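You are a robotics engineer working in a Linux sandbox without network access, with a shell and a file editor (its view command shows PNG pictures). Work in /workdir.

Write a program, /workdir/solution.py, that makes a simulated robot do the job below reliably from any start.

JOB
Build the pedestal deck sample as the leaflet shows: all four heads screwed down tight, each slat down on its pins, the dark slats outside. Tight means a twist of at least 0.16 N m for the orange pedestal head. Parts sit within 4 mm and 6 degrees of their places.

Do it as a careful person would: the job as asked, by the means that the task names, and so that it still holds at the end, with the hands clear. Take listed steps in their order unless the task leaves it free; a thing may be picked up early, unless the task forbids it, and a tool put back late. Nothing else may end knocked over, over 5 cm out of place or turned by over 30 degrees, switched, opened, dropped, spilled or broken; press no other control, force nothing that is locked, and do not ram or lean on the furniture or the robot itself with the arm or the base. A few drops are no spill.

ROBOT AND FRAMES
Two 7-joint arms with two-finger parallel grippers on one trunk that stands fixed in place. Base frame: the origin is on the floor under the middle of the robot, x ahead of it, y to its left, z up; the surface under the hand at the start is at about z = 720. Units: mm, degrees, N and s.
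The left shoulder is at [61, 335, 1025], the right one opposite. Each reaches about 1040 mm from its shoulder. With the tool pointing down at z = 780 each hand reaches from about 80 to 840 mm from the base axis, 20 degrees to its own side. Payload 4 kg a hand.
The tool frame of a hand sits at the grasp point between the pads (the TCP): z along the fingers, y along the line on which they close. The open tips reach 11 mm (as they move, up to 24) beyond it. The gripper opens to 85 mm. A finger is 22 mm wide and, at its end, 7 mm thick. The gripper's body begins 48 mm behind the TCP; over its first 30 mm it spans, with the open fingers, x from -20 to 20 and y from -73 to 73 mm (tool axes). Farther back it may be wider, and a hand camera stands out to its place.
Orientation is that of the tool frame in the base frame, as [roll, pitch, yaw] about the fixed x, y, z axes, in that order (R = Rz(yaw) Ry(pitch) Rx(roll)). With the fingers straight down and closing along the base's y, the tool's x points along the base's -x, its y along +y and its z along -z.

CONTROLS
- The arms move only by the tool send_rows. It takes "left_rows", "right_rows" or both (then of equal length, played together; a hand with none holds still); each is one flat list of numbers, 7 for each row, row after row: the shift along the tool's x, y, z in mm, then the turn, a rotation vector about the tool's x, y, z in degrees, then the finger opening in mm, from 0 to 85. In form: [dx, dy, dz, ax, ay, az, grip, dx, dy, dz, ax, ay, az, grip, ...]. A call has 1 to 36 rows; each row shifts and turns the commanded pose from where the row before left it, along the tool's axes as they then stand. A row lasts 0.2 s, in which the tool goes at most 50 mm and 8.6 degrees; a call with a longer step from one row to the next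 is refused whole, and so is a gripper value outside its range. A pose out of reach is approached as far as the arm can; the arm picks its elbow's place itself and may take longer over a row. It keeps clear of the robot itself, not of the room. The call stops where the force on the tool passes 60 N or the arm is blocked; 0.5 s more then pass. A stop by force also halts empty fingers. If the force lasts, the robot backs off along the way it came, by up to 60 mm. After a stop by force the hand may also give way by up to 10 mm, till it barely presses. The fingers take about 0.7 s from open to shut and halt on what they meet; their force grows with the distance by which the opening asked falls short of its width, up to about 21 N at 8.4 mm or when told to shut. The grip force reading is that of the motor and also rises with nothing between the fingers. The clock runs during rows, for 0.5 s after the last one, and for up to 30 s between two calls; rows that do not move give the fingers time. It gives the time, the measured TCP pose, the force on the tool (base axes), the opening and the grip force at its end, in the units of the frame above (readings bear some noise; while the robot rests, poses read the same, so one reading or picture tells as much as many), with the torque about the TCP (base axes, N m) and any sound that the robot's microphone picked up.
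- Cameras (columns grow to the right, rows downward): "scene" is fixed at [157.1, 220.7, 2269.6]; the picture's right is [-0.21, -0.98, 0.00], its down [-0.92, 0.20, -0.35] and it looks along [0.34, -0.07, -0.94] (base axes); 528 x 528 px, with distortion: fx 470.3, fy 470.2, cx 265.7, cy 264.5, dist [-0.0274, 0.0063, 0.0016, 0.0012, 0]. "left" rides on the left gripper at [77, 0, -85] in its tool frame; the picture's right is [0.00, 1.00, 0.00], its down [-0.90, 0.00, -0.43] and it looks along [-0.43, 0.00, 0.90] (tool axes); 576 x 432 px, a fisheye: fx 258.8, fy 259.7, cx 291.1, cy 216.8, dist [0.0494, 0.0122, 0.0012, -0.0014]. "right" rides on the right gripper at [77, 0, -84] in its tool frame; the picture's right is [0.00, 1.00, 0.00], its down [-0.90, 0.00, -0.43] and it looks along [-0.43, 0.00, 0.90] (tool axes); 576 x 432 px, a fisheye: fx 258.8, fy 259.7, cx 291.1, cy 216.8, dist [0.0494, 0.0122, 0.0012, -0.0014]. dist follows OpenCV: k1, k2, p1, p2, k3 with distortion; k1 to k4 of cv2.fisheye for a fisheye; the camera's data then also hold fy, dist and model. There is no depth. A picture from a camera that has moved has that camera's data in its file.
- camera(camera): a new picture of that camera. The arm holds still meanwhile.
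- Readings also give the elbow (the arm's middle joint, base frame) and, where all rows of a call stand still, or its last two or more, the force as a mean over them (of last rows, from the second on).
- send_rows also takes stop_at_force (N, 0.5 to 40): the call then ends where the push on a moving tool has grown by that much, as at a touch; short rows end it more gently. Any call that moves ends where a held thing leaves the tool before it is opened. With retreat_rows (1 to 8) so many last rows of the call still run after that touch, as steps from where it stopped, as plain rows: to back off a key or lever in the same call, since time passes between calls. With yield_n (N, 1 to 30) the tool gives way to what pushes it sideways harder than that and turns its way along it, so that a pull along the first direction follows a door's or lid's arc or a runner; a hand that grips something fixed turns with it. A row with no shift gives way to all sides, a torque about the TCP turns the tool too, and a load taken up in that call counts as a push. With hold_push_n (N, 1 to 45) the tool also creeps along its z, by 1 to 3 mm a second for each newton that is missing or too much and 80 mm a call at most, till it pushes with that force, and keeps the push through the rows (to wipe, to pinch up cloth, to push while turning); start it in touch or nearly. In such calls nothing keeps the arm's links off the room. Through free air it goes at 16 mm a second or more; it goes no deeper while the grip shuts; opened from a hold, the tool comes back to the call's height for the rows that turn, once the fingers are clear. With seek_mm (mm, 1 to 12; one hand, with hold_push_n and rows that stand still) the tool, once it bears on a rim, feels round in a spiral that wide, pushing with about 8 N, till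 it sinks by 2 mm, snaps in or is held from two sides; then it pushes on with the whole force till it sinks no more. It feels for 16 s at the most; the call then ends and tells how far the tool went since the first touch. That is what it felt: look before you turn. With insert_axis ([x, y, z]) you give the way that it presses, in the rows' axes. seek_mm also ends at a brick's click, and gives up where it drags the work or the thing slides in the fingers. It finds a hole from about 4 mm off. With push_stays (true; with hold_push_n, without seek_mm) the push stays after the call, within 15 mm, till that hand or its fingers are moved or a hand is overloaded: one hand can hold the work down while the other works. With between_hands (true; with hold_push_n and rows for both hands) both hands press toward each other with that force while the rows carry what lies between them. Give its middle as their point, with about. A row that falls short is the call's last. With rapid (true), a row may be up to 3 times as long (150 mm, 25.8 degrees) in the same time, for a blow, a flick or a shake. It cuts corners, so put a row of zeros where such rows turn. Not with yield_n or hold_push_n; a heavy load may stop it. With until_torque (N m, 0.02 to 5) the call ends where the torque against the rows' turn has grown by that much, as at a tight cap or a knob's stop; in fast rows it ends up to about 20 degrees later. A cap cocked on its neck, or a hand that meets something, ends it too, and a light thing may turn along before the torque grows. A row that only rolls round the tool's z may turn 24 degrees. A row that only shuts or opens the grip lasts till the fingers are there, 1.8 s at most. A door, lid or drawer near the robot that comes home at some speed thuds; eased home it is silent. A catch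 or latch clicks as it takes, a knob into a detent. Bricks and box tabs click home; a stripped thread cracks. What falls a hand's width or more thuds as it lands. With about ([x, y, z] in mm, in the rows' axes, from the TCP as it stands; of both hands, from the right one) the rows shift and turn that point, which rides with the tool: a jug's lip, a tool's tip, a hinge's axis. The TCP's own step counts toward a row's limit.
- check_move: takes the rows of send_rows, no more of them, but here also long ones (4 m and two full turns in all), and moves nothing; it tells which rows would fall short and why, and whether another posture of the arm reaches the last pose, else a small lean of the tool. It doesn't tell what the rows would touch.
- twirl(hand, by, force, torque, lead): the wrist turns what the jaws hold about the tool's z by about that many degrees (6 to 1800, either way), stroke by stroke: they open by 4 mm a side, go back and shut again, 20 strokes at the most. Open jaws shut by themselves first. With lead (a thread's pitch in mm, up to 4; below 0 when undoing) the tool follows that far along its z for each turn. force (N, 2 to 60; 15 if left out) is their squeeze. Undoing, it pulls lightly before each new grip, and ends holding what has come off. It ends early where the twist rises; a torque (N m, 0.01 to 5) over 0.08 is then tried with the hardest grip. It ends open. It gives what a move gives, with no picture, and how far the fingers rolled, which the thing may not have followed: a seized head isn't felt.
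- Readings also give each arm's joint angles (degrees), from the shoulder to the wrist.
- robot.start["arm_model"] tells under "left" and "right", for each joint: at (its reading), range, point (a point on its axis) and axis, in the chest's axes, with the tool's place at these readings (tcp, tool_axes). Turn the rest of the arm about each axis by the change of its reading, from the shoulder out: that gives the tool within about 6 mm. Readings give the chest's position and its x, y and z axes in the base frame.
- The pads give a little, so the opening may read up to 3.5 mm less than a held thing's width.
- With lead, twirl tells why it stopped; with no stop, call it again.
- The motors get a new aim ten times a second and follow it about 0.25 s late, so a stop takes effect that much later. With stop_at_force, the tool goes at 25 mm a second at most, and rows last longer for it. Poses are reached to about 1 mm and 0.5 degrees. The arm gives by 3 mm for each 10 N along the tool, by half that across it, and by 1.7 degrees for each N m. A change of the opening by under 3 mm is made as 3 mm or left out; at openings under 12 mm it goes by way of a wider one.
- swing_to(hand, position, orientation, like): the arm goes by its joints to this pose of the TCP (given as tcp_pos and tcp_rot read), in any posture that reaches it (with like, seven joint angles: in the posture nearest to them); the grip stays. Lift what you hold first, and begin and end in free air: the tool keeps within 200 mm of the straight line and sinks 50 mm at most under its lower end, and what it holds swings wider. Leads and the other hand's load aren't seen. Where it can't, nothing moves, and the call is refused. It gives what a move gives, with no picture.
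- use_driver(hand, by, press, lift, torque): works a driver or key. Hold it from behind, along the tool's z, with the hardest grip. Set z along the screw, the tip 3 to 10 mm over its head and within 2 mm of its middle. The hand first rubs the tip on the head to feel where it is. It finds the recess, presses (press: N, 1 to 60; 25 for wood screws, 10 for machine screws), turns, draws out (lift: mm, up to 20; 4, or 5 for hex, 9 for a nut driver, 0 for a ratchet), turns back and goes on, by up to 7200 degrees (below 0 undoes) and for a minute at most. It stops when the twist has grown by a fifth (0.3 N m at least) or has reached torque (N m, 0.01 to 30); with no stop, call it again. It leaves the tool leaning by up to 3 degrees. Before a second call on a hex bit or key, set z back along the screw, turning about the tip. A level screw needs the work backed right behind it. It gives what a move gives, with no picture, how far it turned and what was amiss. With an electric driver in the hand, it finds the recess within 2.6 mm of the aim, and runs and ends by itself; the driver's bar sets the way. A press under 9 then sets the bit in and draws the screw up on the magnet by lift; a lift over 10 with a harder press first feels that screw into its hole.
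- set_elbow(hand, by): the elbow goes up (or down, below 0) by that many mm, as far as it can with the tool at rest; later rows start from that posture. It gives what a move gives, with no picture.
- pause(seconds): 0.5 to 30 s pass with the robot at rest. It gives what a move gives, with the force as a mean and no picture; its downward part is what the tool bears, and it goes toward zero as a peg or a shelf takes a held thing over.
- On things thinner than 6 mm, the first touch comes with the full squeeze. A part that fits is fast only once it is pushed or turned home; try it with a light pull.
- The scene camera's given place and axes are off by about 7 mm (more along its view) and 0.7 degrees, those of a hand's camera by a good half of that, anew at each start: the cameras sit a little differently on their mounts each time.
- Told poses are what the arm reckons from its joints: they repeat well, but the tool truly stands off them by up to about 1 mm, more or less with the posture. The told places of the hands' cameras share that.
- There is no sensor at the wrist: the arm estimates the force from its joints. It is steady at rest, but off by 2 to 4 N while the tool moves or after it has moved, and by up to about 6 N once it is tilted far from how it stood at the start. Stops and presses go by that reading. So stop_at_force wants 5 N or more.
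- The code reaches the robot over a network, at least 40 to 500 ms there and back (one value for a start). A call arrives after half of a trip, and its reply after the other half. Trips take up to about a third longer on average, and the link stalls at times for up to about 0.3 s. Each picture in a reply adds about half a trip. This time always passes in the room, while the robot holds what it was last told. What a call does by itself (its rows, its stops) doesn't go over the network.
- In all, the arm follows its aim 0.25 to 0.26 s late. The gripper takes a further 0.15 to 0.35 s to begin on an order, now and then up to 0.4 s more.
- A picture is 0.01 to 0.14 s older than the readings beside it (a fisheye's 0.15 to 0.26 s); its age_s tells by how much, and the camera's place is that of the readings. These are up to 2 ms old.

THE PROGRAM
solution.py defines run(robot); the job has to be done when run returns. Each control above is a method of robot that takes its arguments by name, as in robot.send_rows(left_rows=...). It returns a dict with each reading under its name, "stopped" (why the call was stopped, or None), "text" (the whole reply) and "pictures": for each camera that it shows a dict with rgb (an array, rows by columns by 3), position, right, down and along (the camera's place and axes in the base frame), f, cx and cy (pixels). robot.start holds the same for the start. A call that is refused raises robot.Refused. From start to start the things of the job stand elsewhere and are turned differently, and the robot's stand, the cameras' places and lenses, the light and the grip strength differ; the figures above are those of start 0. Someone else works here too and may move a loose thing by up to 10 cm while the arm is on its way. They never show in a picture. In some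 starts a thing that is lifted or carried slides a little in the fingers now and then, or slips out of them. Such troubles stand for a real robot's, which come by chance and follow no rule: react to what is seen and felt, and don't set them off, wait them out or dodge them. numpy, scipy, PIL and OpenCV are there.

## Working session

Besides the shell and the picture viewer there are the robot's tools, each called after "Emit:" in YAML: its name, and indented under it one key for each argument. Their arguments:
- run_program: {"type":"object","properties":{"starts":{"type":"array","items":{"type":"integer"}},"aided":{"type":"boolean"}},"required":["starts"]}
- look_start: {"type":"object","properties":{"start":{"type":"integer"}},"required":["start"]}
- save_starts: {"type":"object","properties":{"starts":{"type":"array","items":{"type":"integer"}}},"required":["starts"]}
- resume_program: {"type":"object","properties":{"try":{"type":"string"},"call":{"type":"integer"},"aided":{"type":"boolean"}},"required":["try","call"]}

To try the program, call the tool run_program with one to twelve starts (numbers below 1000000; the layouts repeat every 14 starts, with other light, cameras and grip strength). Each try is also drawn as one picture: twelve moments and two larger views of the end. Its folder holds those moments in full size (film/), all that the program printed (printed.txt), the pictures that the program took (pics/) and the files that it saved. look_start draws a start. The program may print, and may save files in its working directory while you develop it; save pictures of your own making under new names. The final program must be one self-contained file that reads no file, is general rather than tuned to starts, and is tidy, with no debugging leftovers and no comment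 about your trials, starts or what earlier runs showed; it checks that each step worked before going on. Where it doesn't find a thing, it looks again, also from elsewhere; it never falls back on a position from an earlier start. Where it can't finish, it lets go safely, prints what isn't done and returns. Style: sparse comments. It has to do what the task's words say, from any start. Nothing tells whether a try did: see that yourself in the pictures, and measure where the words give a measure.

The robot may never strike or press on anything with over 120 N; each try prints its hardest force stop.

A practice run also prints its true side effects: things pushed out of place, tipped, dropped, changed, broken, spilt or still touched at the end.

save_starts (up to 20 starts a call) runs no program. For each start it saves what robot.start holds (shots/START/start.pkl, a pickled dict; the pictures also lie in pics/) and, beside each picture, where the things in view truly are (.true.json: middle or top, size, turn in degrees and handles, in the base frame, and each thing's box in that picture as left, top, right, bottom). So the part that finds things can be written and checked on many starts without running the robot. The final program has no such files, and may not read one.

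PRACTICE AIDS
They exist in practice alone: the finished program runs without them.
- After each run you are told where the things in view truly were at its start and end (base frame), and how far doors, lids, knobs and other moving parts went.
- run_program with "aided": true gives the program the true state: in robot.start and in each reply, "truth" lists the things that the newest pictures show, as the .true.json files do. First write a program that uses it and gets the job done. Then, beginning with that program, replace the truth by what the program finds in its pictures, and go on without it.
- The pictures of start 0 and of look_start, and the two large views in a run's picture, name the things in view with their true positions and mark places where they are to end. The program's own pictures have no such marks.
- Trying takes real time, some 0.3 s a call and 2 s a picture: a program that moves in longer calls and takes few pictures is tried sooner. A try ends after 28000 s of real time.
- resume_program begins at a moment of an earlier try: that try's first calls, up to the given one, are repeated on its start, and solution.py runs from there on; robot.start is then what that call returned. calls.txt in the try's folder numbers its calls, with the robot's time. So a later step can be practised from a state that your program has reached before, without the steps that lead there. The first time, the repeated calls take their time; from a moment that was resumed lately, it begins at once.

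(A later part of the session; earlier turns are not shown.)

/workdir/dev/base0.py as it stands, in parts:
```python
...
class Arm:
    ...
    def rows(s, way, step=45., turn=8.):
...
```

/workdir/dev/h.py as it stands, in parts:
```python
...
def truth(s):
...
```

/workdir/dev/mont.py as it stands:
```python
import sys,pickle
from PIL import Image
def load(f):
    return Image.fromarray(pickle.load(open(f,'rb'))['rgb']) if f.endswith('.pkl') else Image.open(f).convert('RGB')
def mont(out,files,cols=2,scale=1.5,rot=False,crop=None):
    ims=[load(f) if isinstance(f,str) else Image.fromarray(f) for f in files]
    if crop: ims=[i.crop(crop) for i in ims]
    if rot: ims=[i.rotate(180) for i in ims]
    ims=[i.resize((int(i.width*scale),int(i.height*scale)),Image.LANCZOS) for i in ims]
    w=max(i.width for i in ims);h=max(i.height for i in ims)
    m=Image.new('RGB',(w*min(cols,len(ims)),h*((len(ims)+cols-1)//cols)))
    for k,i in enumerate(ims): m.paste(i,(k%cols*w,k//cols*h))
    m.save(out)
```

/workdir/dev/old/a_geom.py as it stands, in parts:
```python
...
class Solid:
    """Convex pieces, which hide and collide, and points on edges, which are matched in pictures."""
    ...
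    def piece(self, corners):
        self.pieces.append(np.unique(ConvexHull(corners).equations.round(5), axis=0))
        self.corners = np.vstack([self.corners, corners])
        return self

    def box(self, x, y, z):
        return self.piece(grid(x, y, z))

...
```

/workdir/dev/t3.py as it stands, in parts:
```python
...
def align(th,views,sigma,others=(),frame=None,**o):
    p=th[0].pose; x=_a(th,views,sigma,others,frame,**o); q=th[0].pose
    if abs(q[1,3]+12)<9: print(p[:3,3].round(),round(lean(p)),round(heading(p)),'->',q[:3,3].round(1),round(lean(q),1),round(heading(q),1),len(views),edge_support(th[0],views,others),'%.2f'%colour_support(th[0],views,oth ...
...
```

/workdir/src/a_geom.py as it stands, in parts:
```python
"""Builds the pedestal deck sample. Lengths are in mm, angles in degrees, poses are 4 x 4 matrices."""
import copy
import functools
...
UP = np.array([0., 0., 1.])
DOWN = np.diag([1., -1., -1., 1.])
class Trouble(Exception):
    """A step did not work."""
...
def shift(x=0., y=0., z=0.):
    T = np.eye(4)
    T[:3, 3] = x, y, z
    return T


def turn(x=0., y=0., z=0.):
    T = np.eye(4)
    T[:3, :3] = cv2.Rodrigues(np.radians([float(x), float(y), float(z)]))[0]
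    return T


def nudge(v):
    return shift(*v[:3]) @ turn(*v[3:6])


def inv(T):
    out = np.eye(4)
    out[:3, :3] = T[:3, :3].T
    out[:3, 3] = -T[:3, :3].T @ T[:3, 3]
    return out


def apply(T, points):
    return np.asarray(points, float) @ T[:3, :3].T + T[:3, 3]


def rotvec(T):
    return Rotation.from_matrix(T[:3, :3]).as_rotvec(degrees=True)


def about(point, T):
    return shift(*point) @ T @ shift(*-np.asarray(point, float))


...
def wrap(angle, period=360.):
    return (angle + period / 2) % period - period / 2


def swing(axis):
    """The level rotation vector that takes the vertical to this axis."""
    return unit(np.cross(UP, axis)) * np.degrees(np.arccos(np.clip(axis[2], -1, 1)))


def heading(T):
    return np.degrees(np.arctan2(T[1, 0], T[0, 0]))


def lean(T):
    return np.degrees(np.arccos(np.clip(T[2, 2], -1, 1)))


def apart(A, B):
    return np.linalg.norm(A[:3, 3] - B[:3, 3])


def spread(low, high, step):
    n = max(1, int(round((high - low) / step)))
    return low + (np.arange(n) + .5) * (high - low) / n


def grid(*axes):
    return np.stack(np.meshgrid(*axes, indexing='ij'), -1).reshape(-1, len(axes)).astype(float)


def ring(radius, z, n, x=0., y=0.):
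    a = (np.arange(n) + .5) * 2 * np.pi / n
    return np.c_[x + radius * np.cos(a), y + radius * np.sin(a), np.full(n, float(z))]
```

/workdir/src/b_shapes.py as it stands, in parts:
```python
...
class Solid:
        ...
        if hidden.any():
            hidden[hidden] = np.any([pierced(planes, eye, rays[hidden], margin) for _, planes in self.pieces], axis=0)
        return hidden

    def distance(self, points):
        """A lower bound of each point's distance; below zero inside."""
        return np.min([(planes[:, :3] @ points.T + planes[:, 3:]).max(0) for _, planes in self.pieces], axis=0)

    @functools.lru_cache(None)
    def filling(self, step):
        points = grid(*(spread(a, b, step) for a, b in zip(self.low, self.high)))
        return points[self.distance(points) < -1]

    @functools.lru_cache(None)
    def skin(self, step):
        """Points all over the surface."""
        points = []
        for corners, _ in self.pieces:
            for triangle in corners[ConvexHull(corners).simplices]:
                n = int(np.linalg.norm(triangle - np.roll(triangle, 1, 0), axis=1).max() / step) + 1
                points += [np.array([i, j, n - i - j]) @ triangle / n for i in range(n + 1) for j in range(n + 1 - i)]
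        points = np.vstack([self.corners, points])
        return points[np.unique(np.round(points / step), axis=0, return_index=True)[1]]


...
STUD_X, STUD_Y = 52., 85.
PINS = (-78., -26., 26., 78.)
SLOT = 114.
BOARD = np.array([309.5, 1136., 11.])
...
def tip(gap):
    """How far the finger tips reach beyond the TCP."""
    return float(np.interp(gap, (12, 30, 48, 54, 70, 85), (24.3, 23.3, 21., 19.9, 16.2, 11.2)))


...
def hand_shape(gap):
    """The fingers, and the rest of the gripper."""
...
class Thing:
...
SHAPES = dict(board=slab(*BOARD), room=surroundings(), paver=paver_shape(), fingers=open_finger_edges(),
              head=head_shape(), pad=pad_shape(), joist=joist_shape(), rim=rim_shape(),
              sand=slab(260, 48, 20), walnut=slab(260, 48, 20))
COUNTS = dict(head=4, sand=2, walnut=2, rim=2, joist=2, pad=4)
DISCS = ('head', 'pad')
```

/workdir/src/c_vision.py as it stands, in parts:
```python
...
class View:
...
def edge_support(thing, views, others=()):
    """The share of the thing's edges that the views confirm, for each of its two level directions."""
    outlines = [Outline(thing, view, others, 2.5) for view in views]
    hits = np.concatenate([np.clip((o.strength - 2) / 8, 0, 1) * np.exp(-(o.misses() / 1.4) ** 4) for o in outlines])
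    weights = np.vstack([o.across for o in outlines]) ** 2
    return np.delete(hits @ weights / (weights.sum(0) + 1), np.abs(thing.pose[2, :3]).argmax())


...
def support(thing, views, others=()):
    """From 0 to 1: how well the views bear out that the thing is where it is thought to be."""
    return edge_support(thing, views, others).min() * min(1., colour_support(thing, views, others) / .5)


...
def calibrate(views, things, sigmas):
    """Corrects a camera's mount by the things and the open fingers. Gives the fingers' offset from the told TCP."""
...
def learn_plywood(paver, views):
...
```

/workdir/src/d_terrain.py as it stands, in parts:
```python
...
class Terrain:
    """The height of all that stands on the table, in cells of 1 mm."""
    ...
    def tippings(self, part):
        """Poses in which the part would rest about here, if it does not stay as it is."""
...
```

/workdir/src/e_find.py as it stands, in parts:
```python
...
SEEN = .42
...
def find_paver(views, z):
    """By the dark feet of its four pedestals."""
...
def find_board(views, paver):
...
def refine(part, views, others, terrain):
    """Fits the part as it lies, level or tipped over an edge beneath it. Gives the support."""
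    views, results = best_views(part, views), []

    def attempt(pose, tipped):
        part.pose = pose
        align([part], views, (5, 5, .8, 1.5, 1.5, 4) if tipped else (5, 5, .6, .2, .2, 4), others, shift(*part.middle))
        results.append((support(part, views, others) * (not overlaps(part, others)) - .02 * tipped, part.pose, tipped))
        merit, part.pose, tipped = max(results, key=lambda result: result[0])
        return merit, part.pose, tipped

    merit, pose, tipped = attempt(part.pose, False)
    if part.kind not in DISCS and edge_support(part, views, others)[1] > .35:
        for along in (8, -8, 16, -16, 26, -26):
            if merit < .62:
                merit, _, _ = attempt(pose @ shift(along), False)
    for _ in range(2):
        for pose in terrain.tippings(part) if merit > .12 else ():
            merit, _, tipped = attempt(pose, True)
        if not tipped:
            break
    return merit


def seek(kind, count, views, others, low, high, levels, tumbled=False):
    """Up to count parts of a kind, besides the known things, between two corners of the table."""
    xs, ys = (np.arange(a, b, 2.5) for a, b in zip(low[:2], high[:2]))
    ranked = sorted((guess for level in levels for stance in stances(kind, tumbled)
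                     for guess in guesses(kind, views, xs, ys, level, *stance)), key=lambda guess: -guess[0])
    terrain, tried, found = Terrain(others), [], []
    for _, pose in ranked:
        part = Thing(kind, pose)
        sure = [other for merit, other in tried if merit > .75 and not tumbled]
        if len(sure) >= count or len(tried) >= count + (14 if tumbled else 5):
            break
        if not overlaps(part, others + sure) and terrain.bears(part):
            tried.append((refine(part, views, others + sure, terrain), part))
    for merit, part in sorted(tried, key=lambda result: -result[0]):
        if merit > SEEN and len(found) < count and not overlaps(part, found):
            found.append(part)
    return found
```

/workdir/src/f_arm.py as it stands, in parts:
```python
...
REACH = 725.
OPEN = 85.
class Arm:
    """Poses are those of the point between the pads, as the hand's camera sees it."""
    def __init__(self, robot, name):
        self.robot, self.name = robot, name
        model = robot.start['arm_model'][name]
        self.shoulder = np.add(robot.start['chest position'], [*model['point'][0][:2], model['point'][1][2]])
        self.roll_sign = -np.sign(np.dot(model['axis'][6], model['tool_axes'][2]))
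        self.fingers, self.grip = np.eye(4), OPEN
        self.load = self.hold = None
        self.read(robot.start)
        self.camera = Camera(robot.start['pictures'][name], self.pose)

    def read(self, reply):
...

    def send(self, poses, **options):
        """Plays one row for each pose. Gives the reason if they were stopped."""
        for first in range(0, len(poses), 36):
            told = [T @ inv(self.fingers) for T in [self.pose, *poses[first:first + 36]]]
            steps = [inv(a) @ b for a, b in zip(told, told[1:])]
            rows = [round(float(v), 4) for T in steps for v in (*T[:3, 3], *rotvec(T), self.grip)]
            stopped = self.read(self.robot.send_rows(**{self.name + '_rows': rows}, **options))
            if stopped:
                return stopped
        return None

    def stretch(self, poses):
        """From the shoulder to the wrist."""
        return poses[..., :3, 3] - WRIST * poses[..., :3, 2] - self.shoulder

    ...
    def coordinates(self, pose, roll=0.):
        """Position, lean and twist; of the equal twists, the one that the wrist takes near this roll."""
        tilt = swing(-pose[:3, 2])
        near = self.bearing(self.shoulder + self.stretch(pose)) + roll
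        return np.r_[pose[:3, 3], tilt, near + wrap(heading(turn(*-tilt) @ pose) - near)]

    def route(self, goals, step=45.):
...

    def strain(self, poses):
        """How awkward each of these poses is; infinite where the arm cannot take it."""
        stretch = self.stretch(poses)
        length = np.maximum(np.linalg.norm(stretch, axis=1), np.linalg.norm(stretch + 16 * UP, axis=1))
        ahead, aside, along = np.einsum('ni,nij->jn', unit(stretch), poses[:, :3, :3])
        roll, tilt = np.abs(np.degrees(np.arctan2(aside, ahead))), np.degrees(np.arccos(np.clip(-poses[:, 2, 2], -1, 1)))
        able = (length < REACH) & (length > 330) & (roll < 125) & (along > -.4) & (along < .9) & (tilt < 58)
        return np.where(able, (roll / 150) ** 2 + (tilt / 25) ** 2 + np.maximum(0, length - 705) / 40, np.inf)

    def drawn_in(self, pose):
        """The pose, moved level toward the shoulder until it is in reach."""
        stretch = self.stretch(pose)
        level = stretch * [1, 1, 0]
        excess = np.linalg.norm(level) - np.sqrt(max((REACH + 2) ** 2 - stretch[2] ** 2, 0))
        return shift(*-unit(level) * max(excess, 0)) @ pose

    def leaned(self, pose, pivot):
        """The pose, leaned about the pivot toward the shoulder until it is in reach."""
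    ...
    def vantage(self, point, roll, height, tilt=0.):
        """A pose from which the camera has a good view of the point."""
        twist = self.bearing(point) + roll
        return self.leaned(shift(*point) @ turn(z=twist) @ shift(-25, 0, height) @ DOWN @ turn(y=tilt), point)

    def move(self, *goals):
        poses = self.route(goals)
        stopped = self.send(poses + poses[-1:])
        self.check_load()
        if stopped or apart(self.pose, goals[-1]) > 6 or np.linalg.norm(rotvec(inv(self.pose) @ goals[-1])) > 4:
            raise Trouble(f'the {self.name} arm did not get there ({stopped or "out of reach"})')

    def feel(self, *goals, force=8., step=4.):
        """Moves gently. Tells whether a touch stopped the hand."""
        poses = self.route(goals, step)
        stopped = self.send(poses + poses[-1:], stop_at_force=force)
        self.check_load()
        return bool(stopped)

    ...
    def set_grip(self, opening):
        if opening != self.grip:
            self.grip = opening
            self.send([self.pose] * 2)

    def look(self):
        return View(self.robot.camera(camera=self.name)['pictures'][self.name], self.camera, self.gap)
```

```bash
cd /workdir && python3 - <<'E'
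e=open('src/e_find.py').read()
a=e.index('    merit, pose, tipped = attempt(part.pose, False)'); b=e.index('def seek')
e=e[:a]+'''    merit, tipped = attempt(part.pose, False)
    for _ in range(2):
        for pose in terrain.tippings(part) if merit > .12 else ():
            merit, tipped = attempt(pose, True)
        if merit < .62 and part.kind not in DISCS and edge_support(part, views, others)[1] > .35:
            for pose in [part.pose @ shift(along) for along in (8, -8, 16, -16, 26, -26)]:
                merit, tipped = attempt(pose, tipped) if merit < .62 else (merit, tipped)
        elif not tipped:
            break
    return merit


def best_fit(part, views, others, starts, sigma, frame=None):
    """Fits the part from one start after another, till one is well borne out. Gives the support."""
    results = []
    for part.pose in starts:
        align([part], views, sigma, others, frame)
        results.append((support(part, views, others) - .03 * bool(results), part.pose))
        if results[-1][0] > .72:
            break
    merit, part.pose = max(results, key=lambda result: result[0])
    return merit


'''+e[b:]
e=e.replace("        return merit, part.pose, tipped\n","        return merit, tipped\n")
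open('src/e_find.py','w').write(e)
s=open('src/f_arm.py').read()
s=s.replace("        self.fingers, self.grip = np.eye(4), OPEN\n","        self.rest = shift(*self.shoulder) @ shift(240, 40 * np.sign(self.shoulder[1]), -10) @ DOWN\n        self.fingers, self.grip = np.eye(4), OPEN\n")
open('src/f_arm.py','w').write(s)
E
cat > src/g_plan.py <<'E'
# ---------------------------------------------------------------- choosing grips

# A grip: the tool's pose in the part's frame, the part's width there, the opening, and how far it may sit higher.
Grip = collections.namedtuple('Grip', 'pose width opening spare cost')
# One way to take a grip: the part's pose, turned as its symmetry allows, and how far the hand is raised to be clear.
Choice = collections.namedtuple('Choice', 'cost grip twist rise')
NO_CHOICE = Choice(np.inf, None, None, 0.)
# From how far over its seat a part may be let go, and from how far over it the seat guides it.
DROP = dict(head=3., pad=6., joist=6., rim=4., sand=14., walnut=14.)
ENTRY = dict(head=9., pad=21., joist=13., rim=13., sand=10., walnut=10.)


@functools.lru_cache(None)
def grips(kind):
    """Rims and slats are held off their middle, so that the camera sees one end."""
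    tilts = np.arange(-30, 53, 7.5)
    if kind == 'head':
        ways = [(53, (0, 0, 16), 10, tilt, 0, 8, 0) for tilt in tilts]
    elif kind == 'pad':
        ways = [(48, (0, 0, 4), 4.5, tilt, x, 5, abs(x) / 25) for tilt in tilts for x in (-5, 0, 5)]
    elif kind == 'joist':
        ways = [(30, (x, 0, 16), 10, tilt, 0, 12, abs(x) / 8) for tilt in tilts[1:-1] for x in (-14, 0, 14)]
    elif kind == 'rim':
        ways = [(12, (x, 0, 36), 11, tilt, 0, 10, (30 - x) / 20) for tilt in tilts[1:-2] for x in (30, 0)]
    else:
        ways = [(48, (x, 0, 12), 9, tilt, 0, 9, (30 - x) / 20) for tilt in tilts[1:-1] for x in (30, 0, -30)]
        ways += [(48, (28, 0, 16), 3.5, 0, 0, 1, .5)]
    return [Grip(shift(*point) @ DOWN @ turn(y=tilt) @ shift(x, 0, depth - tip(width)), width, width + play, spare, cost + extra)
            for width, point, depth, tilt, x, spare, cost in ways for play, extra in ((16, 0), (7, .8))]


@functools.lru_cache(None)
def hand_points(width, opening):
    """Points on the fingers and on the rest of the hand, over their way from one gap to another."""
    shapes = [hand_shape(gap) for gap in sorted({width, (width + opening) // 2, opening})]
    fingers = np.vstack([shape[0].skin(4.) for shape in shapes])
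    mounts = Solid().box((55, 100), (-20, 20), (-125, -75)).box((-65, -40), (-25, 25), (-160, -95))
    mounts.box((0, 95), (-48, 48), (-175, -145)).piece(np.vstack([ring(42, -100, 8), ring(60, -330, 8)]))
    return fingers[fingers[:, 2] > -8], np.vstack([shapes[-1][1].skin(12.), mounts.skin(18.)])


def cheapest(choices):
    return min(choices, key=lambda choice: choice.cost, default=NO_CHOICE)


def choose(arm, kind, pose, grip, terrain, spare, leans=(0,)):
    """The best way for an arm to have this grip on a part at this pose."""
    turns = list(itertools.product(leans, range(0, 360, 15 if kind in DISCS else 180)))
    twists = np.array([turn(x=a) @ turn(z=b) for a, b in turns])
    tools = pose @ twists @ grip.pose
    costs = arm.strain(tools) + grip.cost + np.abs(np.array(turns)[:, 0]) / 2
    able = np.isfinite(costs)
    if not able.any():
        return NO_CHOICE
    tools, twists, (fingers, body) = tools[able], twists[able], hand_points(grip.width, grip.opening)
    rise = np.maximum(terrain.rise(tools, fingers, 1) + .7, terrain.rise(tools, body, 9) + 5).clip(min=0)
    tight = terrain.rise(tools, fingers, 5) > rise + 2
    costs = np.where(rise <= spare, costs[able] + 2 * (rise / spare) ** 2 + tight, np.inf)
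    best = costs.argmin()
    return Choice(costs[best], grip, twists[best], rise[best])


def choose_seating(arm, kind, seat, grip, terrain):
    """Rims and slats may lean as they enter, which brings the far seats into reach."""
    return choose(arm, kind, seat, grip, terrain, DROP[kind], range(-19, 20) if kind in ('rim', 'sand', 'walnut') else (0,))


def choose_pick(arm, kind, pose, terrain, onward):
    """The best pick, where onward lists the grips that will do, each with the cost of what follows."""
    best = NO_CHOICE
    for extra, grip in sorted(onward, key=lambda item: item[0]):
        if extra + grip.cost < best.cost:
            choice = choose(arm, kind, pose, grip, terrain, grip.spare)
            best = cheapest([best, choice._replace(cost=choice.cost + extra)])
    return best


def free_spots(kind, board, terrain, arms, start):
    """Clear places on the board for a part, the handiest for these arms first."""
    cells = grid(*(spread(35 - size / 2, size / 2 - 35, 18) for size in BOARD[:2]), [BOARD[2]])
    spots = np.array([board.pose @ shift(*cell) @ turn(z=yaw) for cell in cells for yaw in ((0,) if kind in DISCS else (0, 90))])
    skin = SHAPES[kind].skin(8.)
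    room = [terrain.rise(spots, skin[skin[:, 2] < 1], margin) < .5 for margin in (9, 25)]
    edge = (BOARD[:2] / 2 - np.abs((inv(board.pose) @ spots)[:, :2, 3])).min(1)
    costs = np.linalg.norm(spots[:, :3, 3] - start, axis=1) / 300 + 1.5 * ~room[1] + np.maximum(0, 80 - edge) / 50
    for arm in arms:
        costs += np.maximum(0, np.linalg.norm((spots[:, :3, 3] - arm.shoulder)[:, :2], axis=1) - 700) / 70
    return [(costs[i], spots[i]) for i in np.argsort(costs) if room[0][i]]


E
sed -i 's/^import copy/import collections\nimport copy/' src/a_geom.py
cat > src/h_job.py <<'E'
# ---------------------------------------------------------------- the job

TABLE = 720.
LEAD = 4.
TIGHT = .3
# Heights of the parts' undersides over that of the paver.
HEAD_LOOSE, HEAD_TIGHT, PAD_SEAT, JOIST_SEAT = 37., 25., 56., 64.
STUDS = [(x, y) for x in (STUD_X, -STUD_X) for y in (STUD_Y, -STUD_Y)]
STEPS = ([('head', x, y) for x, y in STUDS] + [('pad', x, y) for x, y in STUDS]
         + [('joist', 0, y) for y in (STUD_Y, -STUD_Y)] + [('rim', x, 0) for x in (SLOT, -SLOT)]
         + [('sand', x, 0) for x in (PINS[2], PINS[1])] + [('walnut', x, 0) for x in (PINS[3], PINS[0])])
# Where each arm looks from: the point in the paver's frame, the wrist's roll, the height and the tilt.
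STATIONS = dict(left=[(0, 0, -135, 170, 0), (0, 0, -55, 150, -15), (0, 0, 35, 150, 10), (0, 0, 125, 150, -20),
                      (-15, 330, 80, 210, 0), (-15, 490, 0, 190, 0)],
                right=[(-20, -430, 150, 210, 0), (0, -450, 70, 200, 0), (40, -430, -10, 200, 0), (-40, -460, -90, 200, 0),
                       (-20, -210, -100, 180, 0), (-40, -120, -25, 170, 0)])


def raised(pose, by):
    return shift(z=by) @ pose


def backed_off(tool, by):
    """Up by so much, in the plane between the pads."""
    way = UP - tool[2, 1] * tool[:3, 1]
    return shift(*way * by / way[2]) @ tool


class Job:
    def __init__(self, robot):
        self.robot = robot
        self.arms = self.left, self.right = Arm(robot, 'left'), Arm(robot, 'right')
        self.board = self.paver = self.room = None
        self.loose, self.placed, self.lost = [], {}, []

    # ------------------------------------------------------------ what is where

    def things(self, but=None):
        return [thing for thing in [self.board, self.paver, *self.placed.values(), *self.loose] if thing is not but]

    def terrain(self, but=None):
        return Terrain(self.things(but) + [self.room])

    def seat(self, step):
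        kind, x, y = step
        if kind in ('head', 'pad', 'joist'):
            return self.paver.pose @ shift(x, y, dict(head=HEAD_LOOSE, pad=PAD_SEAT, joist=JOIST_SEAT)[kind])
        a, b = (apply(self.placed['joist', 0, side].pose, (x, 0, 0)) for side in (-STUD_Y, STUD_Y))
        z = self.paver.pose[2, 3] + JOIST_SEAT + (.5 if kind == 'rim' else 28)
        return shift(*(a + b)[:2] / 2, z) @ turn(z=np.degrees(np.arctan2(*(b - a)[1::-1])))

    def survey(self):
        views = [View(self.robot.start['pictures'][arm.name], arm.camera, arm.gap) for arm in self.arms]
        for y in (200, 450, -50, None):
            self.paver = find_paver(views, TABLE + BOARD[2])
            if self.paver:
                break
            if y is None:
                raise Trouble('the paver was not found')
            self.left.move(self.left.vantage((680, y, TABLE), -90, 260))
            views = [self.left.look()]
        views = {arm: [] for arm in self.arms}
        for arm in self.arms:
            for pose in self.stations(arm):
                arm.move(pose)
                views[arm].append(arm.look())
            arm.move(arm.rest)
        left, right = views.values()
        self.left.correct(calibrate(left[:4], [self.paver], [(9, 9, 9, .01, .01, 2)]))
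        calibrate(right, [copy.copy(self.paver)], [(.1, .1, .1, .01, .01, .02)])
        learn_plywood(self.paver, left)
        learn_plywood(self.paver, right)
        self.board = find_board(left + right, self.paver)
        self.room = Thing('room', self.board.pose)
        self.right.correct(calibrate(right, [copy.copy(self.paver), copy.copy(self.board)],
                                     [(1, 1, .7, .01, .01, .2), (1.5, 3, .7, .01, .01, .2)]))
        self.take_stock(left + right, COUNTS)

    def stations(self, arm):
        return [arm.vantage(apply(self.paver.pose, (x, y, 0)), *way) for x, y, *way in STATIONS[arm.name]]

    def missing(self, kind):
        return COUNTS[kind] - sum(thing.kind == kind for thing in self.things())

    def take_stock(self, views, kinds, near=None, tumbled=False):
        corners = apply(self.board.pose, self.board.solid.corners)
        low, high = corners.min(0) - 120, corners.max(0) + (220, 80, 0)
        for kind in kinds:
            if near is not None:
                low, high = (near + side * (190 if kind in DISCS else 290) for side in (-1, 1))
            levels = self.paver.pose[2, 3] + np.array([-11, 0, 14, 30, 48, 66, 92, 112] if tumbled else [0])
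            if self.missing(kind):
                self.loose += seek(kind, self.missing(kind), views, self.things(), low, high, levels, tumbled)

    def search(self, kind, near=None):
        """Looks for a part round where it was last, and then all over the table."""
        if near is not None:
            near = np.r_[near[:2], self.paver.pose[2, 3]]
            arm = min(self.arms, key=lambda a: np.linalg.norm(a.shoulder - near) + 150 * (apart(a.pose, a.rest) < 10))
            views = []
            for roll in (0, -70, 70):
                self.travel(arm, arm.vantage(near, roll, 200))
                views.append(arm.look())
                if roll:
                    self.take_stock(views, [kind], near, tumbled=roll > 0)
                if not self.missing(kind):
                    return
        views = []
        for arm in self.arms:
            for pose in self.stations(arm)[1:]:
                self.travel(arm, arm.drawn_in(raised(pose, 30)))
                views.append(arm.look())
        for tumbled in (False, True):
            self.take_stock(views, [kind], tumbled=tumbled)

    def lose(self, part):
        self.loose = [other for other in self.loose if other is not part]
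        self.lost.append(part)

    def track_deck(self, view, others):
        """Takes up the small error that the arm's poses have in its present posture."""
        deck = [self.paver, *self.placed.values()]
        align(deck, [view], (.5, .5, .3, .01, .01, .1), others, reaches=(4, 2.5, 2))
        for joist in deck:
            if joist.kind == 'joist':
                align([joist], [view], (.4, .4, .01, .01, .01, .3), others, reaches=(3, 2))

    # ------------------------------------------------------------ moving parts

    def travel(self, arm, goal):
        """Goes over everything to the goal, once the other arm is out of the way."""
        for other in self.arms:
            if other is not arm and goal is not arm.rest and apart(other.pose, other.rest) > 10:
                self.travel(other, other.rest)
        way = np.array([arm.pose] + arm.route([goal], 20))
        points = np.vstack(hand_points(round(arm.gap), max(round(arm.gap), round(arm.grip))))
        if arm.load:
            points = np.vstack([points, apply(arm.hold, arm.load.solid.skin(8.))])
        lowest = (points @ way[:, 2, :3].T + way[:, 2, 3]).min(0)
        rise = np.max([Terrain(self.things(arm.load)).rise(way, points, 22) + 18, self.paver.pose[2, 3] + 60 - lowest,
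                       Terrain([self.board, self.room]).rise(way, points, 9) + 5], axis=0)
        top = (way[:, 2, 3] + rise)[rise > 0].max(initial=0)
        if top > self.paver.pose[2, 3] + 380:
            raise Trouble('there is no free way')
        arm.move(*(arm.drawn_in(raised(T, top - T[2, 3])) for T in (arm.pose, goal) if T[2, 3] < top), goal)

    def still_there(self, part, view, sigma):
        before, others = part.pose, self.things(part)
        tilt = 2 if lean(part.pose) > 2.5 else .3
        if best_fit(part, [view], others, [before], (sigma, sigma, .5, tilt, tilt, sigma / 2), shift(*part.middle)) < SEEN:
            part.pose = before
            return False
        return True

    def pick(self, arm, part, choice):
        def tool():
            return raised(part.pose @ choice.twist @ grip.pose, choice.rise)

        grip, planned = choice.grip, part.pose
        arm.grip = grip.opening
        hover = arm.drawn_in(backed_off(tool(), 65))
        self.travel(arm, hover)
        view = arm.look()
        if not self.still_there(part, view, 3):
            self.lose(part)
            raise Trouble(f'a {part.kind} is not where it was')
        if apart(planned, part.pose) > 6:
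            raise Trouble(f'a {part.kind} has shifted')
        choice = choose(arm, part.kind, part.pose, grip, self.terrain(part), grip.spare + 1, only=choice.twist)
        if choice.cost == np.inf:
            raise Trouble(f'there is no room to take a {part.kind}')
        arm.feel(arm.drawn_in(backed_off(tool(), 30)), tool(), step=5)
        if arm.pose[2, 3] > tool()[2, 3] + 2.5 or not self.still_there(part, arm.look(), 1):
            arm.move(hover)
            self.lose(part)
            raise Trouble(f'the fingers did not get round a {part.kind}')
        arm.set_grip(0)
        if not -5 < arm.gap - grip.width < 3:
            self.let_go(arm, grip.opening)
            self.lose(part)
            raise Trouble(f'a {part.kind} was not gripped')
        hold = inv(arm.pose) @ part.pose @ choice.twist
        x, _, z = apply(hold, part.solid.filling(4.).mean(0))
        pitch = np.degrees(np.arctan2(-hold[2, 0], hold[0, 0]))
        arm.load, arm.hold = part, shift(x, 0, z) @ turn(y=pitch) @ DOWN @ shift(*-part.solid.filling(4.).mean(0))
        arm.feel(arm.drawn_in(raised(arm.pose, 16)), force=15, step=5)
        return grip

    def measure_hold(self, arm, view):
        """The part may have slid or swung between the pads."""
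        part, pads = arm.load, arm.pose @ shift(z=tip(arm.gap) - 6)
        slides = sorted(grid((0, -9, 9, -18, 18), (0, 8), (0, -9, 9, -20, 20)).tolist(), key=np.linalg.norm)
        starts = [pads @ shift(x, 0, z) @ turn(y=pitch) @ inv(pads) @ part.pose for x, z, pitch in slides]
        if best_fit(part, [view], [], starts, (4, .4, 2, .5, 4, .5), pads) < SEEN:
            part.pose = arm.pose @ arm.hold
            raise Trouble(f'a {part.kind} does not sit in the fingers as it did')
        arm.hold = inv(arm.pose) @ part.pose

    def let_go(self, arm, opening, aside=(0, 0, 0)):
        arm.load = None
        arm.set_grip(opening)
        clear = shift(*aside) @ arm.pose
        if np.linalg.norm(aside) > 1:
            clear = arm.leaned(clear, clear[:3, 3])
            arm.feel(clear, step=2)
        arm.move(*(arm.drawn_in(backed_off(clear, by)) for by in (12, 28, 55)))

    def set_down(self, arm, grip, spot):
        part, terrain = arm.load, self.terrain(arm.load)
        choice = choose(arm, part.kind, spot, grip._replace(pose=inv(arm.hold)), terrain, 6)
        if choice.cost == np.inf:
            raise Trouble(f'a {part.kind} cannot be set down')
        self.travel(arm, arm.drawn_in(raised(spot @ choice.twist @ inv(arm.hold), 30)))
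        self.measure_hold(arm, arm.look())
        tool = spot @ choice.twist @ inv(arm.hold)
        if not arm.feel(arm.drawn_in(raised(tool, 22)), raised(tool, 4), step=5):
            arm.feel(raised(tool, -.5), force=6, step=1.5)
        self.let_go(arm, grip.opening)

    def fetch(self, step):
        """Gets a part for this step into the left hand, by way of a free spot if it cannot be taken straight."""
        kind, seat, terrain = step[0], self.seat(step), self.terrain()
        parts = [part for part in self.loose if part.kind == kind]
        parts = [part for part in parts if np.linalg.norm((part.middle - seat[:3, 3])[:2]) < 45] or parts
        terrains = {part: self.terrain(part) for part in parts}
        onward = [(choose_seating(self.left, kind, seat, grip, terrains[parts[0]]).cost, grip) for grip in grips(kind)]
        least = min(cost for cost, _ in onward)
        picks = {part: choose_pick(self.left, kind, part.pose, terrains[part], onward) for part in parts}
        part = min(parts, key=lambda p: picks[p].cost)
        relays = [self.plan_relay(p, terrains[p], onward) for p in parts] if picks[part].cost > least + 3 else []
        cost, arm, moved, choice, spot = min(relays, key=lambda relay: relay[0], default=(np.inf,) * 5)
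        if cost < picks[part].cost:
            self.set_down(arm, self.pick(arm, moved, choice), spot)
            part = moved
            picks[part] = choose_pick(self.left, kind, part.pose, terrains[part], onward)
        if picks[part].cost == np.inf:
            raise Trouble(f'no way was found to take a {kind}')
        return self.pick(self.left, part, picks[part])

    def plan_relay(self, part, terrain, onward):
        best = np.inf, None, part, None, None
        for arm in self.arms:
            picks = sorted((choose(arm, part.kind, part.pose, grip, terrain, grip.spare) for grip in grips(part.kind)),
                           key=lambda choice: choice.cost)[:8]
            if picks[0].cost == np.inf:
                continue
            for extra, spot in free_spots(part.kind, self.board, terrain, {arm, self.left}, part.middle)[:24:4]:
                first = cheapest(pick._replace(cost=pick.cost + choose(arm, part.kind, spot, pick.grip, terrain, 6).cost)
                                 for pick in picks if pick.grip)
                cost = 1 + extra / 2 + first.cost + choose_pick(self.left, part.kind, spot, terrain, onward).cost
                if cost < best[0]:
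                    best = cost, arm, part, first, spot
        return best

    def insert(self, step, grip):
        arm, part, kind = self.left, self.left.load, step[0]
        terrain = self.terrain(part)

        def aim():
            seat = self.seat(step)
            choice = choose_seating(arm, kind, seat, grip._replace(pose=inv(arm.hold)), terrain)
            if choice.cost == np.inf:
                raise Trouble(f'a {kind} cannot be seated as it is held')
            return seat, seat @ choice.twist @ inv(arm.hold), choice.rise

        seat, tool, rise = aim()
        self.travel(arm, arm.drawn_in(raised(tool, ENTRY[kind] + 22)))
        for dx, dy in ((0, 0), (0, 0), (0, 1.2), (0, -1.2), (1.2, 0), (-1.2, 0)):
            for _ in range(3):
                view = arm.look()
                self.measure_hold(arm, view)
                self.track_deck(view, self.things())
                before, (seat, tool, rise) = tool, aim()
                arm.feel(arm.drawn_in(raised(tool, ENTRY[kind] + 8)), step=5)
                if apart(before, tool) < 2.5 and np.linalg.norm(rotvec(inv(before) @ tool)) < 3:
                    break
            tool = raised(shift(*seat[:3, :3] @ (dx, dy, 0)) @ tool, rise + .5)
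            arm.feel(arm.drawn_in(raised(tool, max(ENTRY[kind] + 3 - rise, 0))), tool, force=6, step=2)
            if part.pose[2, 3] - seat[2, 3] < max(ENTRY[kind] - 3.5, rise + 2):
                pads = apply(arm.pose, (0, 0, tip(arm.gap) - 8))
                upright = about(part.pose[:3, 3], turn(*-swing(part.pose[:3, 2])))
                return self.let_go(arm, grip.opening, (apply(upright, pads) - pads) * [1, 1, 0] * (kind == 'rim'))
            arm.move(arm.drawn_in(raised(arm.pose, 10)))
        raise Trouble(f'a {kind} did not go into its seat')

    def inspect(self, part, seat):
        """Gives how far the part stands over its seat and beside it."""
        arm = self.left
        if part.kind not in DISCS:
            side = arm.pose[:3, 1] * [1, 1, 0]
            side *= -np.sign(side @ arm.stretch(arm.pose))
            arm.move(arm.drawn_in(shift(*side * (70 + side @ (seat[:3, 3] - arm.pose[:3, 3]))) @ arm.pose))
        view, others = arm.look(), self.things(part)
        part.pose = seat
        self.track_deck(view, others + [part])
        starts = [seat @ shift(z=z) @ turn(y=pitch) for z, pitch in ((0, 0), (5, 0), (11, 0), (5, 3.5), (5, -3.5))]
        if best_fit(part, [view], others, starts, (1.5, 1, 3, 3, 2, 1)) < SEEN:
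            return np.inf, np.inf
        spots = np.zeros((1, 3)) if part.kind in DISCS else grid((-STUD_Y, STUD_Y), [0], [0])
        moves = apply(inv(seat) @ part.pose, spots) - spots
        return moves[:, 2].max() + 9 * (lean(part.pose) > 5), np.abs(moves[:, :2]).max()

    def press(self, part, seat):
        arm = self.left
        top = apply(part.pose, (0, 0, dict(head=31, joist=28).get(part.kind, part.solid.high[2])))
        arm.grip = 28 if part.kind in DISCS else 0
        twist = arm.bearing(top) + wrap(heading(seat) - arm.bearing(top), 180)
        tool = arm.leaned(shift(*top) @ turn(z=twist) @ DOWN @ shift(z=-tip(arm.grip) - 8), top)
        self.travel(arm, arm.drawn_in(raised(tool, 25)))
        arm.feel(tool, raised(tool, seat[2, 3] - part.pose[2, 3] - (9 if part.kind == 'rim' else 14)), force=10, step=2)
        arm.move(arm.drawn_in(raised(tool, 45)))
        arm.set_grip(70)

    def fit_part(self, step):
        grip = self.fetch(step)
        part = self.left.load
        self.insert(step, grip)
        for presses in range(3):
            high, beside = self.inspect(part, self.seat(step))
            if high < 2.2 and beside < 3:
                self.loose.remove(part)
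                self.placed[step] = part
                return
            if beside > 5 or presses == 2:
                break
            self.press(part, self.seat(step))
        self.lose(part)
        raise Trouble(f'a {part.kind} does not sit right')

    def screw(self, step):
        """Turns a head down stroke by stroke, slowly at the end, until it resists."""
        arm, head, stud = self.left, self.placed[step], self.paver.pose @ shift(*step[1:])

        def tool(roll, height):
            return stud @ turn(z=bearing + roll) @ shift(z=max(height, HEAD_TIGHT) + 17) @ DOWN @ turn(y=tilt) @ shift(z=-10)

        bearing = arm.bearing(stud[:3, 3]) - heading(stud)
        for tilt in range(0, 32, 2):
            rolls = [roll for roll in range(0, 121, 15) if np.isfinite(arm.strain(tool(roll, HEAD_TIGHT)[None])[0])]
            if len(rolls) > 3:
                break
        else:
            raise Trouble('a head is out of reach')
        height, sweep = min(HEAD_LOOSE, (inv(stud) @ head.pose)[2, 3] + .5), rolls[-1]
        arm.grip = 68
        self.travel(arm, arm.drawn_in(raised(tool(sweep, height), 65)))
        if arm.feel(arm.drawn_in(raised(tool(sweep, height), 30)), tool(sweep, height), step=5):
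            raise Trouble('the fingers did not get round a head')
        tight = False
        while not tight and height > HEAD_TIGHT - 1.2 * LEAD:
            arm.set_grip(68)
            arm.send([tool(roll, height) for roll in np.r_[np.arange(self.roll(stud, bearing), sweep, 14), sweep, sweep]], rapid=True)
            arm.set_grip(0)
            if abs(arm.gap - 52) > 4:
                break
            while not tight and (roll := self.roll(stud, bearing)) > 3 - sweep:
                free = (height - HEAD_TIGHT) / LEAD * 360 - 100
                angles = spread(0, min(free, roll + sweep), 13) if free > 15 else spread(0, roll + sweep, 4)
                angles += angles[0]
                stopped = arm.send([tool(roll - a, height - a / 360 * LEAD) for a in angles], rapid=True, until_torque=TIGHT)
                height -= (roll - self.roll(stud, bearing)) / 360 * LEAD
                if stopped or abs(arm.torque[2]) > .2:
                    tight = arm.twist() > TIGHT - .05
                if stopped and not tight and roll - self.roll(stud, bearing) < 1:
                    height -= .3
                    break
        self.let_go(arm, 68)
        high, beside = self.inspect(head, stud @ shift(z=HEAD_TIGHT))
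        if not tight or high > 2.2 or beside > 3:
            raise Trouble('a head is not screwed down')
        head.pose = self.paver.pose @ shift(*step[1:], HEAD_TIGHT)

    def roll(self, stud, bearing):
        side = (inv(stud) @ self.left.pose)[:3, 1]
        return wrap(np.degrees(np.arctan2(side[0], -side[1])) - bearing)

    # ------------------------------------------------------------ the whole

    def free_hands(self):
        """Puts down whatever is still held, and lifts the hands."""
        for arm in self.arms:
            if arm.load:
                part, terrain = arm.load, self.terrain(arm.load)
                grip = Grip(inv(arm.hold), round(arm.gap), round(arm.gap) + 14, 0, 0)
                for _, spot in free_spots(part.kind, self.board, terrain, {arm, self.left}, part.middle)[:60:3]:
                    choice = choose(arm, part.kind, spot, grip, terrain, 6)
                    if choice.cost < np.inf:
                        tool = spot @ choice.twist @ grip.pose
                        self.travel(arm, arm.drawn_in(raised(tool, 40)))
                        arm.feel(raised(tool, -2), force=6, step=2.5)
                        break
                else:
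                    arm.feel(raised(arm.pose, self.board.pose[2, 3] - arm.pose[2, 3]), force=6)
                self.lose(part)
                self.let_go(arm, grip.opening)

    def do(self, step):
        for _ in range(8):
            try:
                self.free_hands()
                while self.lost:
                    part = self.lost.pop()
                    self.search(part.kind, part.middle)
                if step not in self.placed:
                    if not any(part.kind == step[0] for part in self.loose):
                        self.search(step[0])
                    if not any(part.kind == step[0] for part in self.loose):
                        raise Trouble(f'no {step[0]} was found')
                    self.fit_part(step)
                if step[0] == 'head':
                    self.screw(step)
                return True
            except (Trouble, self.robot.Refused) as trouble:
                print(f'Trying again: {trouble}.')
                if isinstance(trouble, Slipped):
                    self.lose(trouble.part)
        return False


def run(robot):
    job, todo = Job(robot), list(STEPS)
    job.survey()
    while todo and job.do(todo[0]):
        todo.pop(0)
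    job.free_hands()
    for arm in job.arms:
        job.travel(arm, arm.rest)
    print('Not done: ' + ', '.join(kind for kind, _, _ in todo) if todo else 'The deck sample is built.')
E
python3 - <<'E'
s=open('src/f_arm.py').read()
s=s.replace('''    def send(''','''    def correct(self, fingers):
        self.pose, self.fingers = self.pose @ inv(self.fingers) @ fingers, fingers

    def send(''')
s=s.replace('''    def look(''','''    def twist(self):
        """The torque about the vertical, as a mean over a few readings."""
        readings = [self.torque[2]]
        for _ in range(4):
            self.read(self.robot.pause(seconds=.5))
            readings.append(self.torque[2])
        return abs(np.mean(readings))

    def look(''')
s=s.replace("def strain(self, poses):","def strain(self, poses, slack=0.):").replace("(length < REACH) & (length > 330) & (roll < 125)","(length < REACH + slack) & (length > 330) & (roll < 125 + slack)").replace("(tilt < 58)","(tilt < 56 + slack)")
open('src/f_arm.py','w').write(s)
s=open('src/g_plan.py').read()
a=s.index('def choose(');b=s.index('    able = np.isfinite')
s=s[:a]+'''@functools.lru_cache(None)
def symmetries(kind, leaning=False):
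    """Rims and slats may lean as they enter, which brings the far seats into reach."""
    leans = range(-19, 20) if leaning and kind in ('rim', 'sand', 'walnut') else (0,)
    return np.array([turn(x=a) @ turn(z=b) for a in leans for b in range(0, 360, 15 if kind in DISCS else 180)])


def choose(arm, pose, twists, grip, terrain, spare, slack=0.):
    """The best of the twists for an arm to have this grip on a part at this pose."""
    tools = pose @ twists @ grip.pose
    change = (3 - np.einsum('ij,nij->n', arm.pose[:3, :3], tools[:, :3, :3])).clip(0) ** .25
    costs = arm.strain(tools, slack) + grip.cost + 30 * np.abs(twists[:, 1, 2]) + change * (.8 if arm.load else .1)
'''+s[b:]
a=s.index('def choose_seating(');b=s.index('def choose_pick')
s=s[:a]+s[b:]
s=s.replace("choose(arm, kind, pose, grip, terrain, grip.spare)","choose(arm, pose, symmetries(kind), grip, terrain, grip.spare)")
open('src/g_plan.py','w').write(s)
s=open('src/h_job.py').read()
s=s.replace("choose(arm, part.kind, part.pose, grip, self.terrain(part), grip.spare + 1, only=choice.twist)","choose(arm, part.pose, choice.twist[None], grip, self.terrain(part), grip.spare + 1, slack=5)")
s=s.replace("choose(arm, part.kind, spot, grip._replace(pose=inv(arm.hold)), terrain, 6)","choose(arm, spot, symmetries(part.kind), grip._replace(pose=inv(arm.hold)), terrain, 7, slack=3)")
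s=s.replace("choose_seating(self.left, kind, seat, grip, terrains[parts[0]]).cost, grip) for","choose(self.left, seat, symmetries(kind, True), grip, terrains[parts[0]], DROP[kind]).cost, grip)\n                  for")
s=s.replace("choose(arm, part.kind, part.pose, grip,","choose(arm, part.pose, symmetries(part.kind), grip,").replace("choose(arm, part.kind, spot, ","choose(arm, spot, symmetries(part.kind), ")
s=s.replace("choose_seating(arm, kind, seat, grip._replace(pose=inv(arm.hold)), terrain)","choose(arm, seat, symmetries(kind, True), grip._replace(pose=inv(arm.hold)), terrain, DROP[kind] + 1, 3)")
s=s.replace("kind, seat, terrain = step[0], self.seat(step), self.terrain()","kind, seat = step[0], self.seat(step)")
open('src/h_job.py','w').write(s)
E
cat > dev/mock.py <<'E'
# kinematic mock: vision is replaced by the believed poses
exec(open('dev/h.py').read())
class Mock:
    class Refused(Exception): pass
    def __init__(s,n):
        s.start=pickle.load(open(f'shots/{n%14}/start.pkl','rb')); s.r=dict(s.start); s.T={}; s.clock=0; s.turn=0; s.pics=0; s.maxreach=0; s.maxroll=0
        for a in ('left','right'):
            T=shift(*s.r[a+'_tcp_pos']); T[:3,:3]=Rotation.from_euler('xyz',s.r[a+'_tcp_rot'],degrees=True).as_matrix(); s.T[a]=T
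    def send_rows(s,left_rows=None,right_rows=None,**o):
        a='left' if left_rows else 'right'; rows=np.reshape(left_rows or right_rows,(-1,7)); arm=getattr(s.job,a); s.r['stopped']=None; k=3 if o.get('rapid') else 1
        assert len(rows)<=36 and np.linalg.norm(rows[:,:3],axis=1).max()<=50*k and np.linalg.norm(rows[:,3:6],axis=1).max()<=8.6*k,rows
        roll=arm.roll
        for r in rows:
            s.T[a]=s.T[a]@nudge(r); s.clock+=.2; st=arm.stretch(s.T[a]); s.maxreach=max(s.maxreach,np.linalg.norm(st))
            roll=arm.coordinates(s.T[a],roll)[6]-arm.bearing(arm.shoulder+st)
            if s.clock>20: s.maxroll=max(s.maxroll,abs(roll))
            if 'until_torque' in o:
                s.turn+=np.linalg.norm(r[3:6])
                if s.turn>1075: s.r['stopped']='torque'; s.turn=0; break
        s.r[a+'_torque']=[0,0,.4*bool(s.r['stopped'])]; s.clock+=.8
        s.r[a+'_joint angles']=[0]*6+[roll*arm.roll_sign]
        s.r[a+'_finger_gap']=rows[-1,6] or s.width
        s.r[a+'_tcp_pos']=s.T[a][:3,3]; s.r[a+'_tcp_rot']=Rotation.from_matrix(s.T[a][:3,:3]).as_euler('xyz',degrees=True); return s.r
    def pause(s,seconds): s.clock+=seconds+.3; return s.r
def look(self): self.robot.pics+=1
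Arm.look=look
Job.still_there=lambda *a:True; Job.measure_hold=Job.track_deck=lambda *a:None
def best_fit(part,views,others,starts,*a): part.pose=starts[0]; return 1
_pick=Job.pick
def pick(self,arm,part,c):
    self.robot.width=c.grip.width; g=_pick(self,arm,part,c); print(' %s:%s t%.0f r%.1f'%(arm.name[0].upper(),part.kind[:2],180-lean(arm.pose),c.rise),end=''); return g
Job.pick=pick
_lg=Job.let_go
def let_go(self,arm,*a):
    if arm.load and lean(arm.load.pose)>.5: print(' lean%.0f'%lean(arm.load.pose),end='')
    _lg(self,arm,*a)
Job.let_go=let_go
def world(n):
    r=Mock(n); job=r.job=Job(r); dx=50*(n%14==1); job.paver=Thing('paver',shift(688+dx,183,731)); job.board=Thing('board',shift(668+dx,182,720)); job.room=Thing('room',job.board.pose)
    job.loose=truth(n); ter=Terrain([job.board])
    for t in job.loose:
        t.pose[2,3]=731
        if t.tilt>2:
            t.pose=min(ter.tippings(t),key=lambda p:abs(lean(p)-t.tilt))
    for a in job.arms: a.move(a.rest)
    return r,job
if __name__=='__main__':
  for n in (map(int,sys.argv[1:]) if sys.argv[1:] else range(14)):
    r,job=world(n); t=time.time(); print(n,end='')
    for st in STEPS:
        if not job.do(st): print('FAIL',st); break
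    print(' | clock %.0f pics %d reach %.0f roll %.0f cpu %.0f'%(r.clock,r.pics,r.maxreach,r.maxroll,time.time()-t))
E
python3 dev/mock.py 0 1 2>&1 | tail -30
```

```text
0 L:he t15 r0.0 R:he t0 r0.0 L:he t15 r0.0 R:he t7 r0.0 L:he t15 r0.0 R:he t14 r0.0 L:he t15 r0.0 L:pa t0 r1.2 R:pa t0 r1.2 L:pa t0 r1.7 R:pa t0 r1.2 L:pa t0 r1.7 L:pa t28 r1.9 L:jo t0 r0.0 L:jo t8 r0.0 L:ri t15 r0.0 lean6 L:ri t7 r0.0 L:sa t0 r0.0 L:sa t0 r0.0 L:wa t0 r0.0 lean1Trying again: no way was found to take a walnut.
Trying again: no way was found to take a walnut.
Trying again: no way was found to take a walnut.
Trying again: no way was found to take a walnut.
Trying again: no way was found to take a walnut.
Trying again: no way was found to take a walnut.
Trying again: no way was found to take a walnut.
Trying again: no way was found to take a walnut.
FAIL ('walnut', -78.0, 0)
 | clock 759 pics 79 reach 727 roll 120 cpu 13
1 L:he t8 r0.0 L:he t11 r0.0 L:he t12 r0.0 L:he t22 r0.0 R:pa t0 r1.2 L:pa t7 r3.1 R:pa t0 r1.2 L:pa t15 r3.1 R:pa t15 r2.6 L:pa t7 r3.1 R:pa t11 r4.2 L:pa t7 r3.1 L:jo t15 r2.0 L:jo t15 r0.0 L:ri t15 r0.0 lean14 L:ri t22 r0.0 L:sa t15 r0.2 L:sa t0 r0.0 L:wa t0 r0.0 lean10 L:wa t7 r0.0 L:wa t0 r0.0 | clock 838 pics 83 reach 727 roll 120 cpu 8
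```

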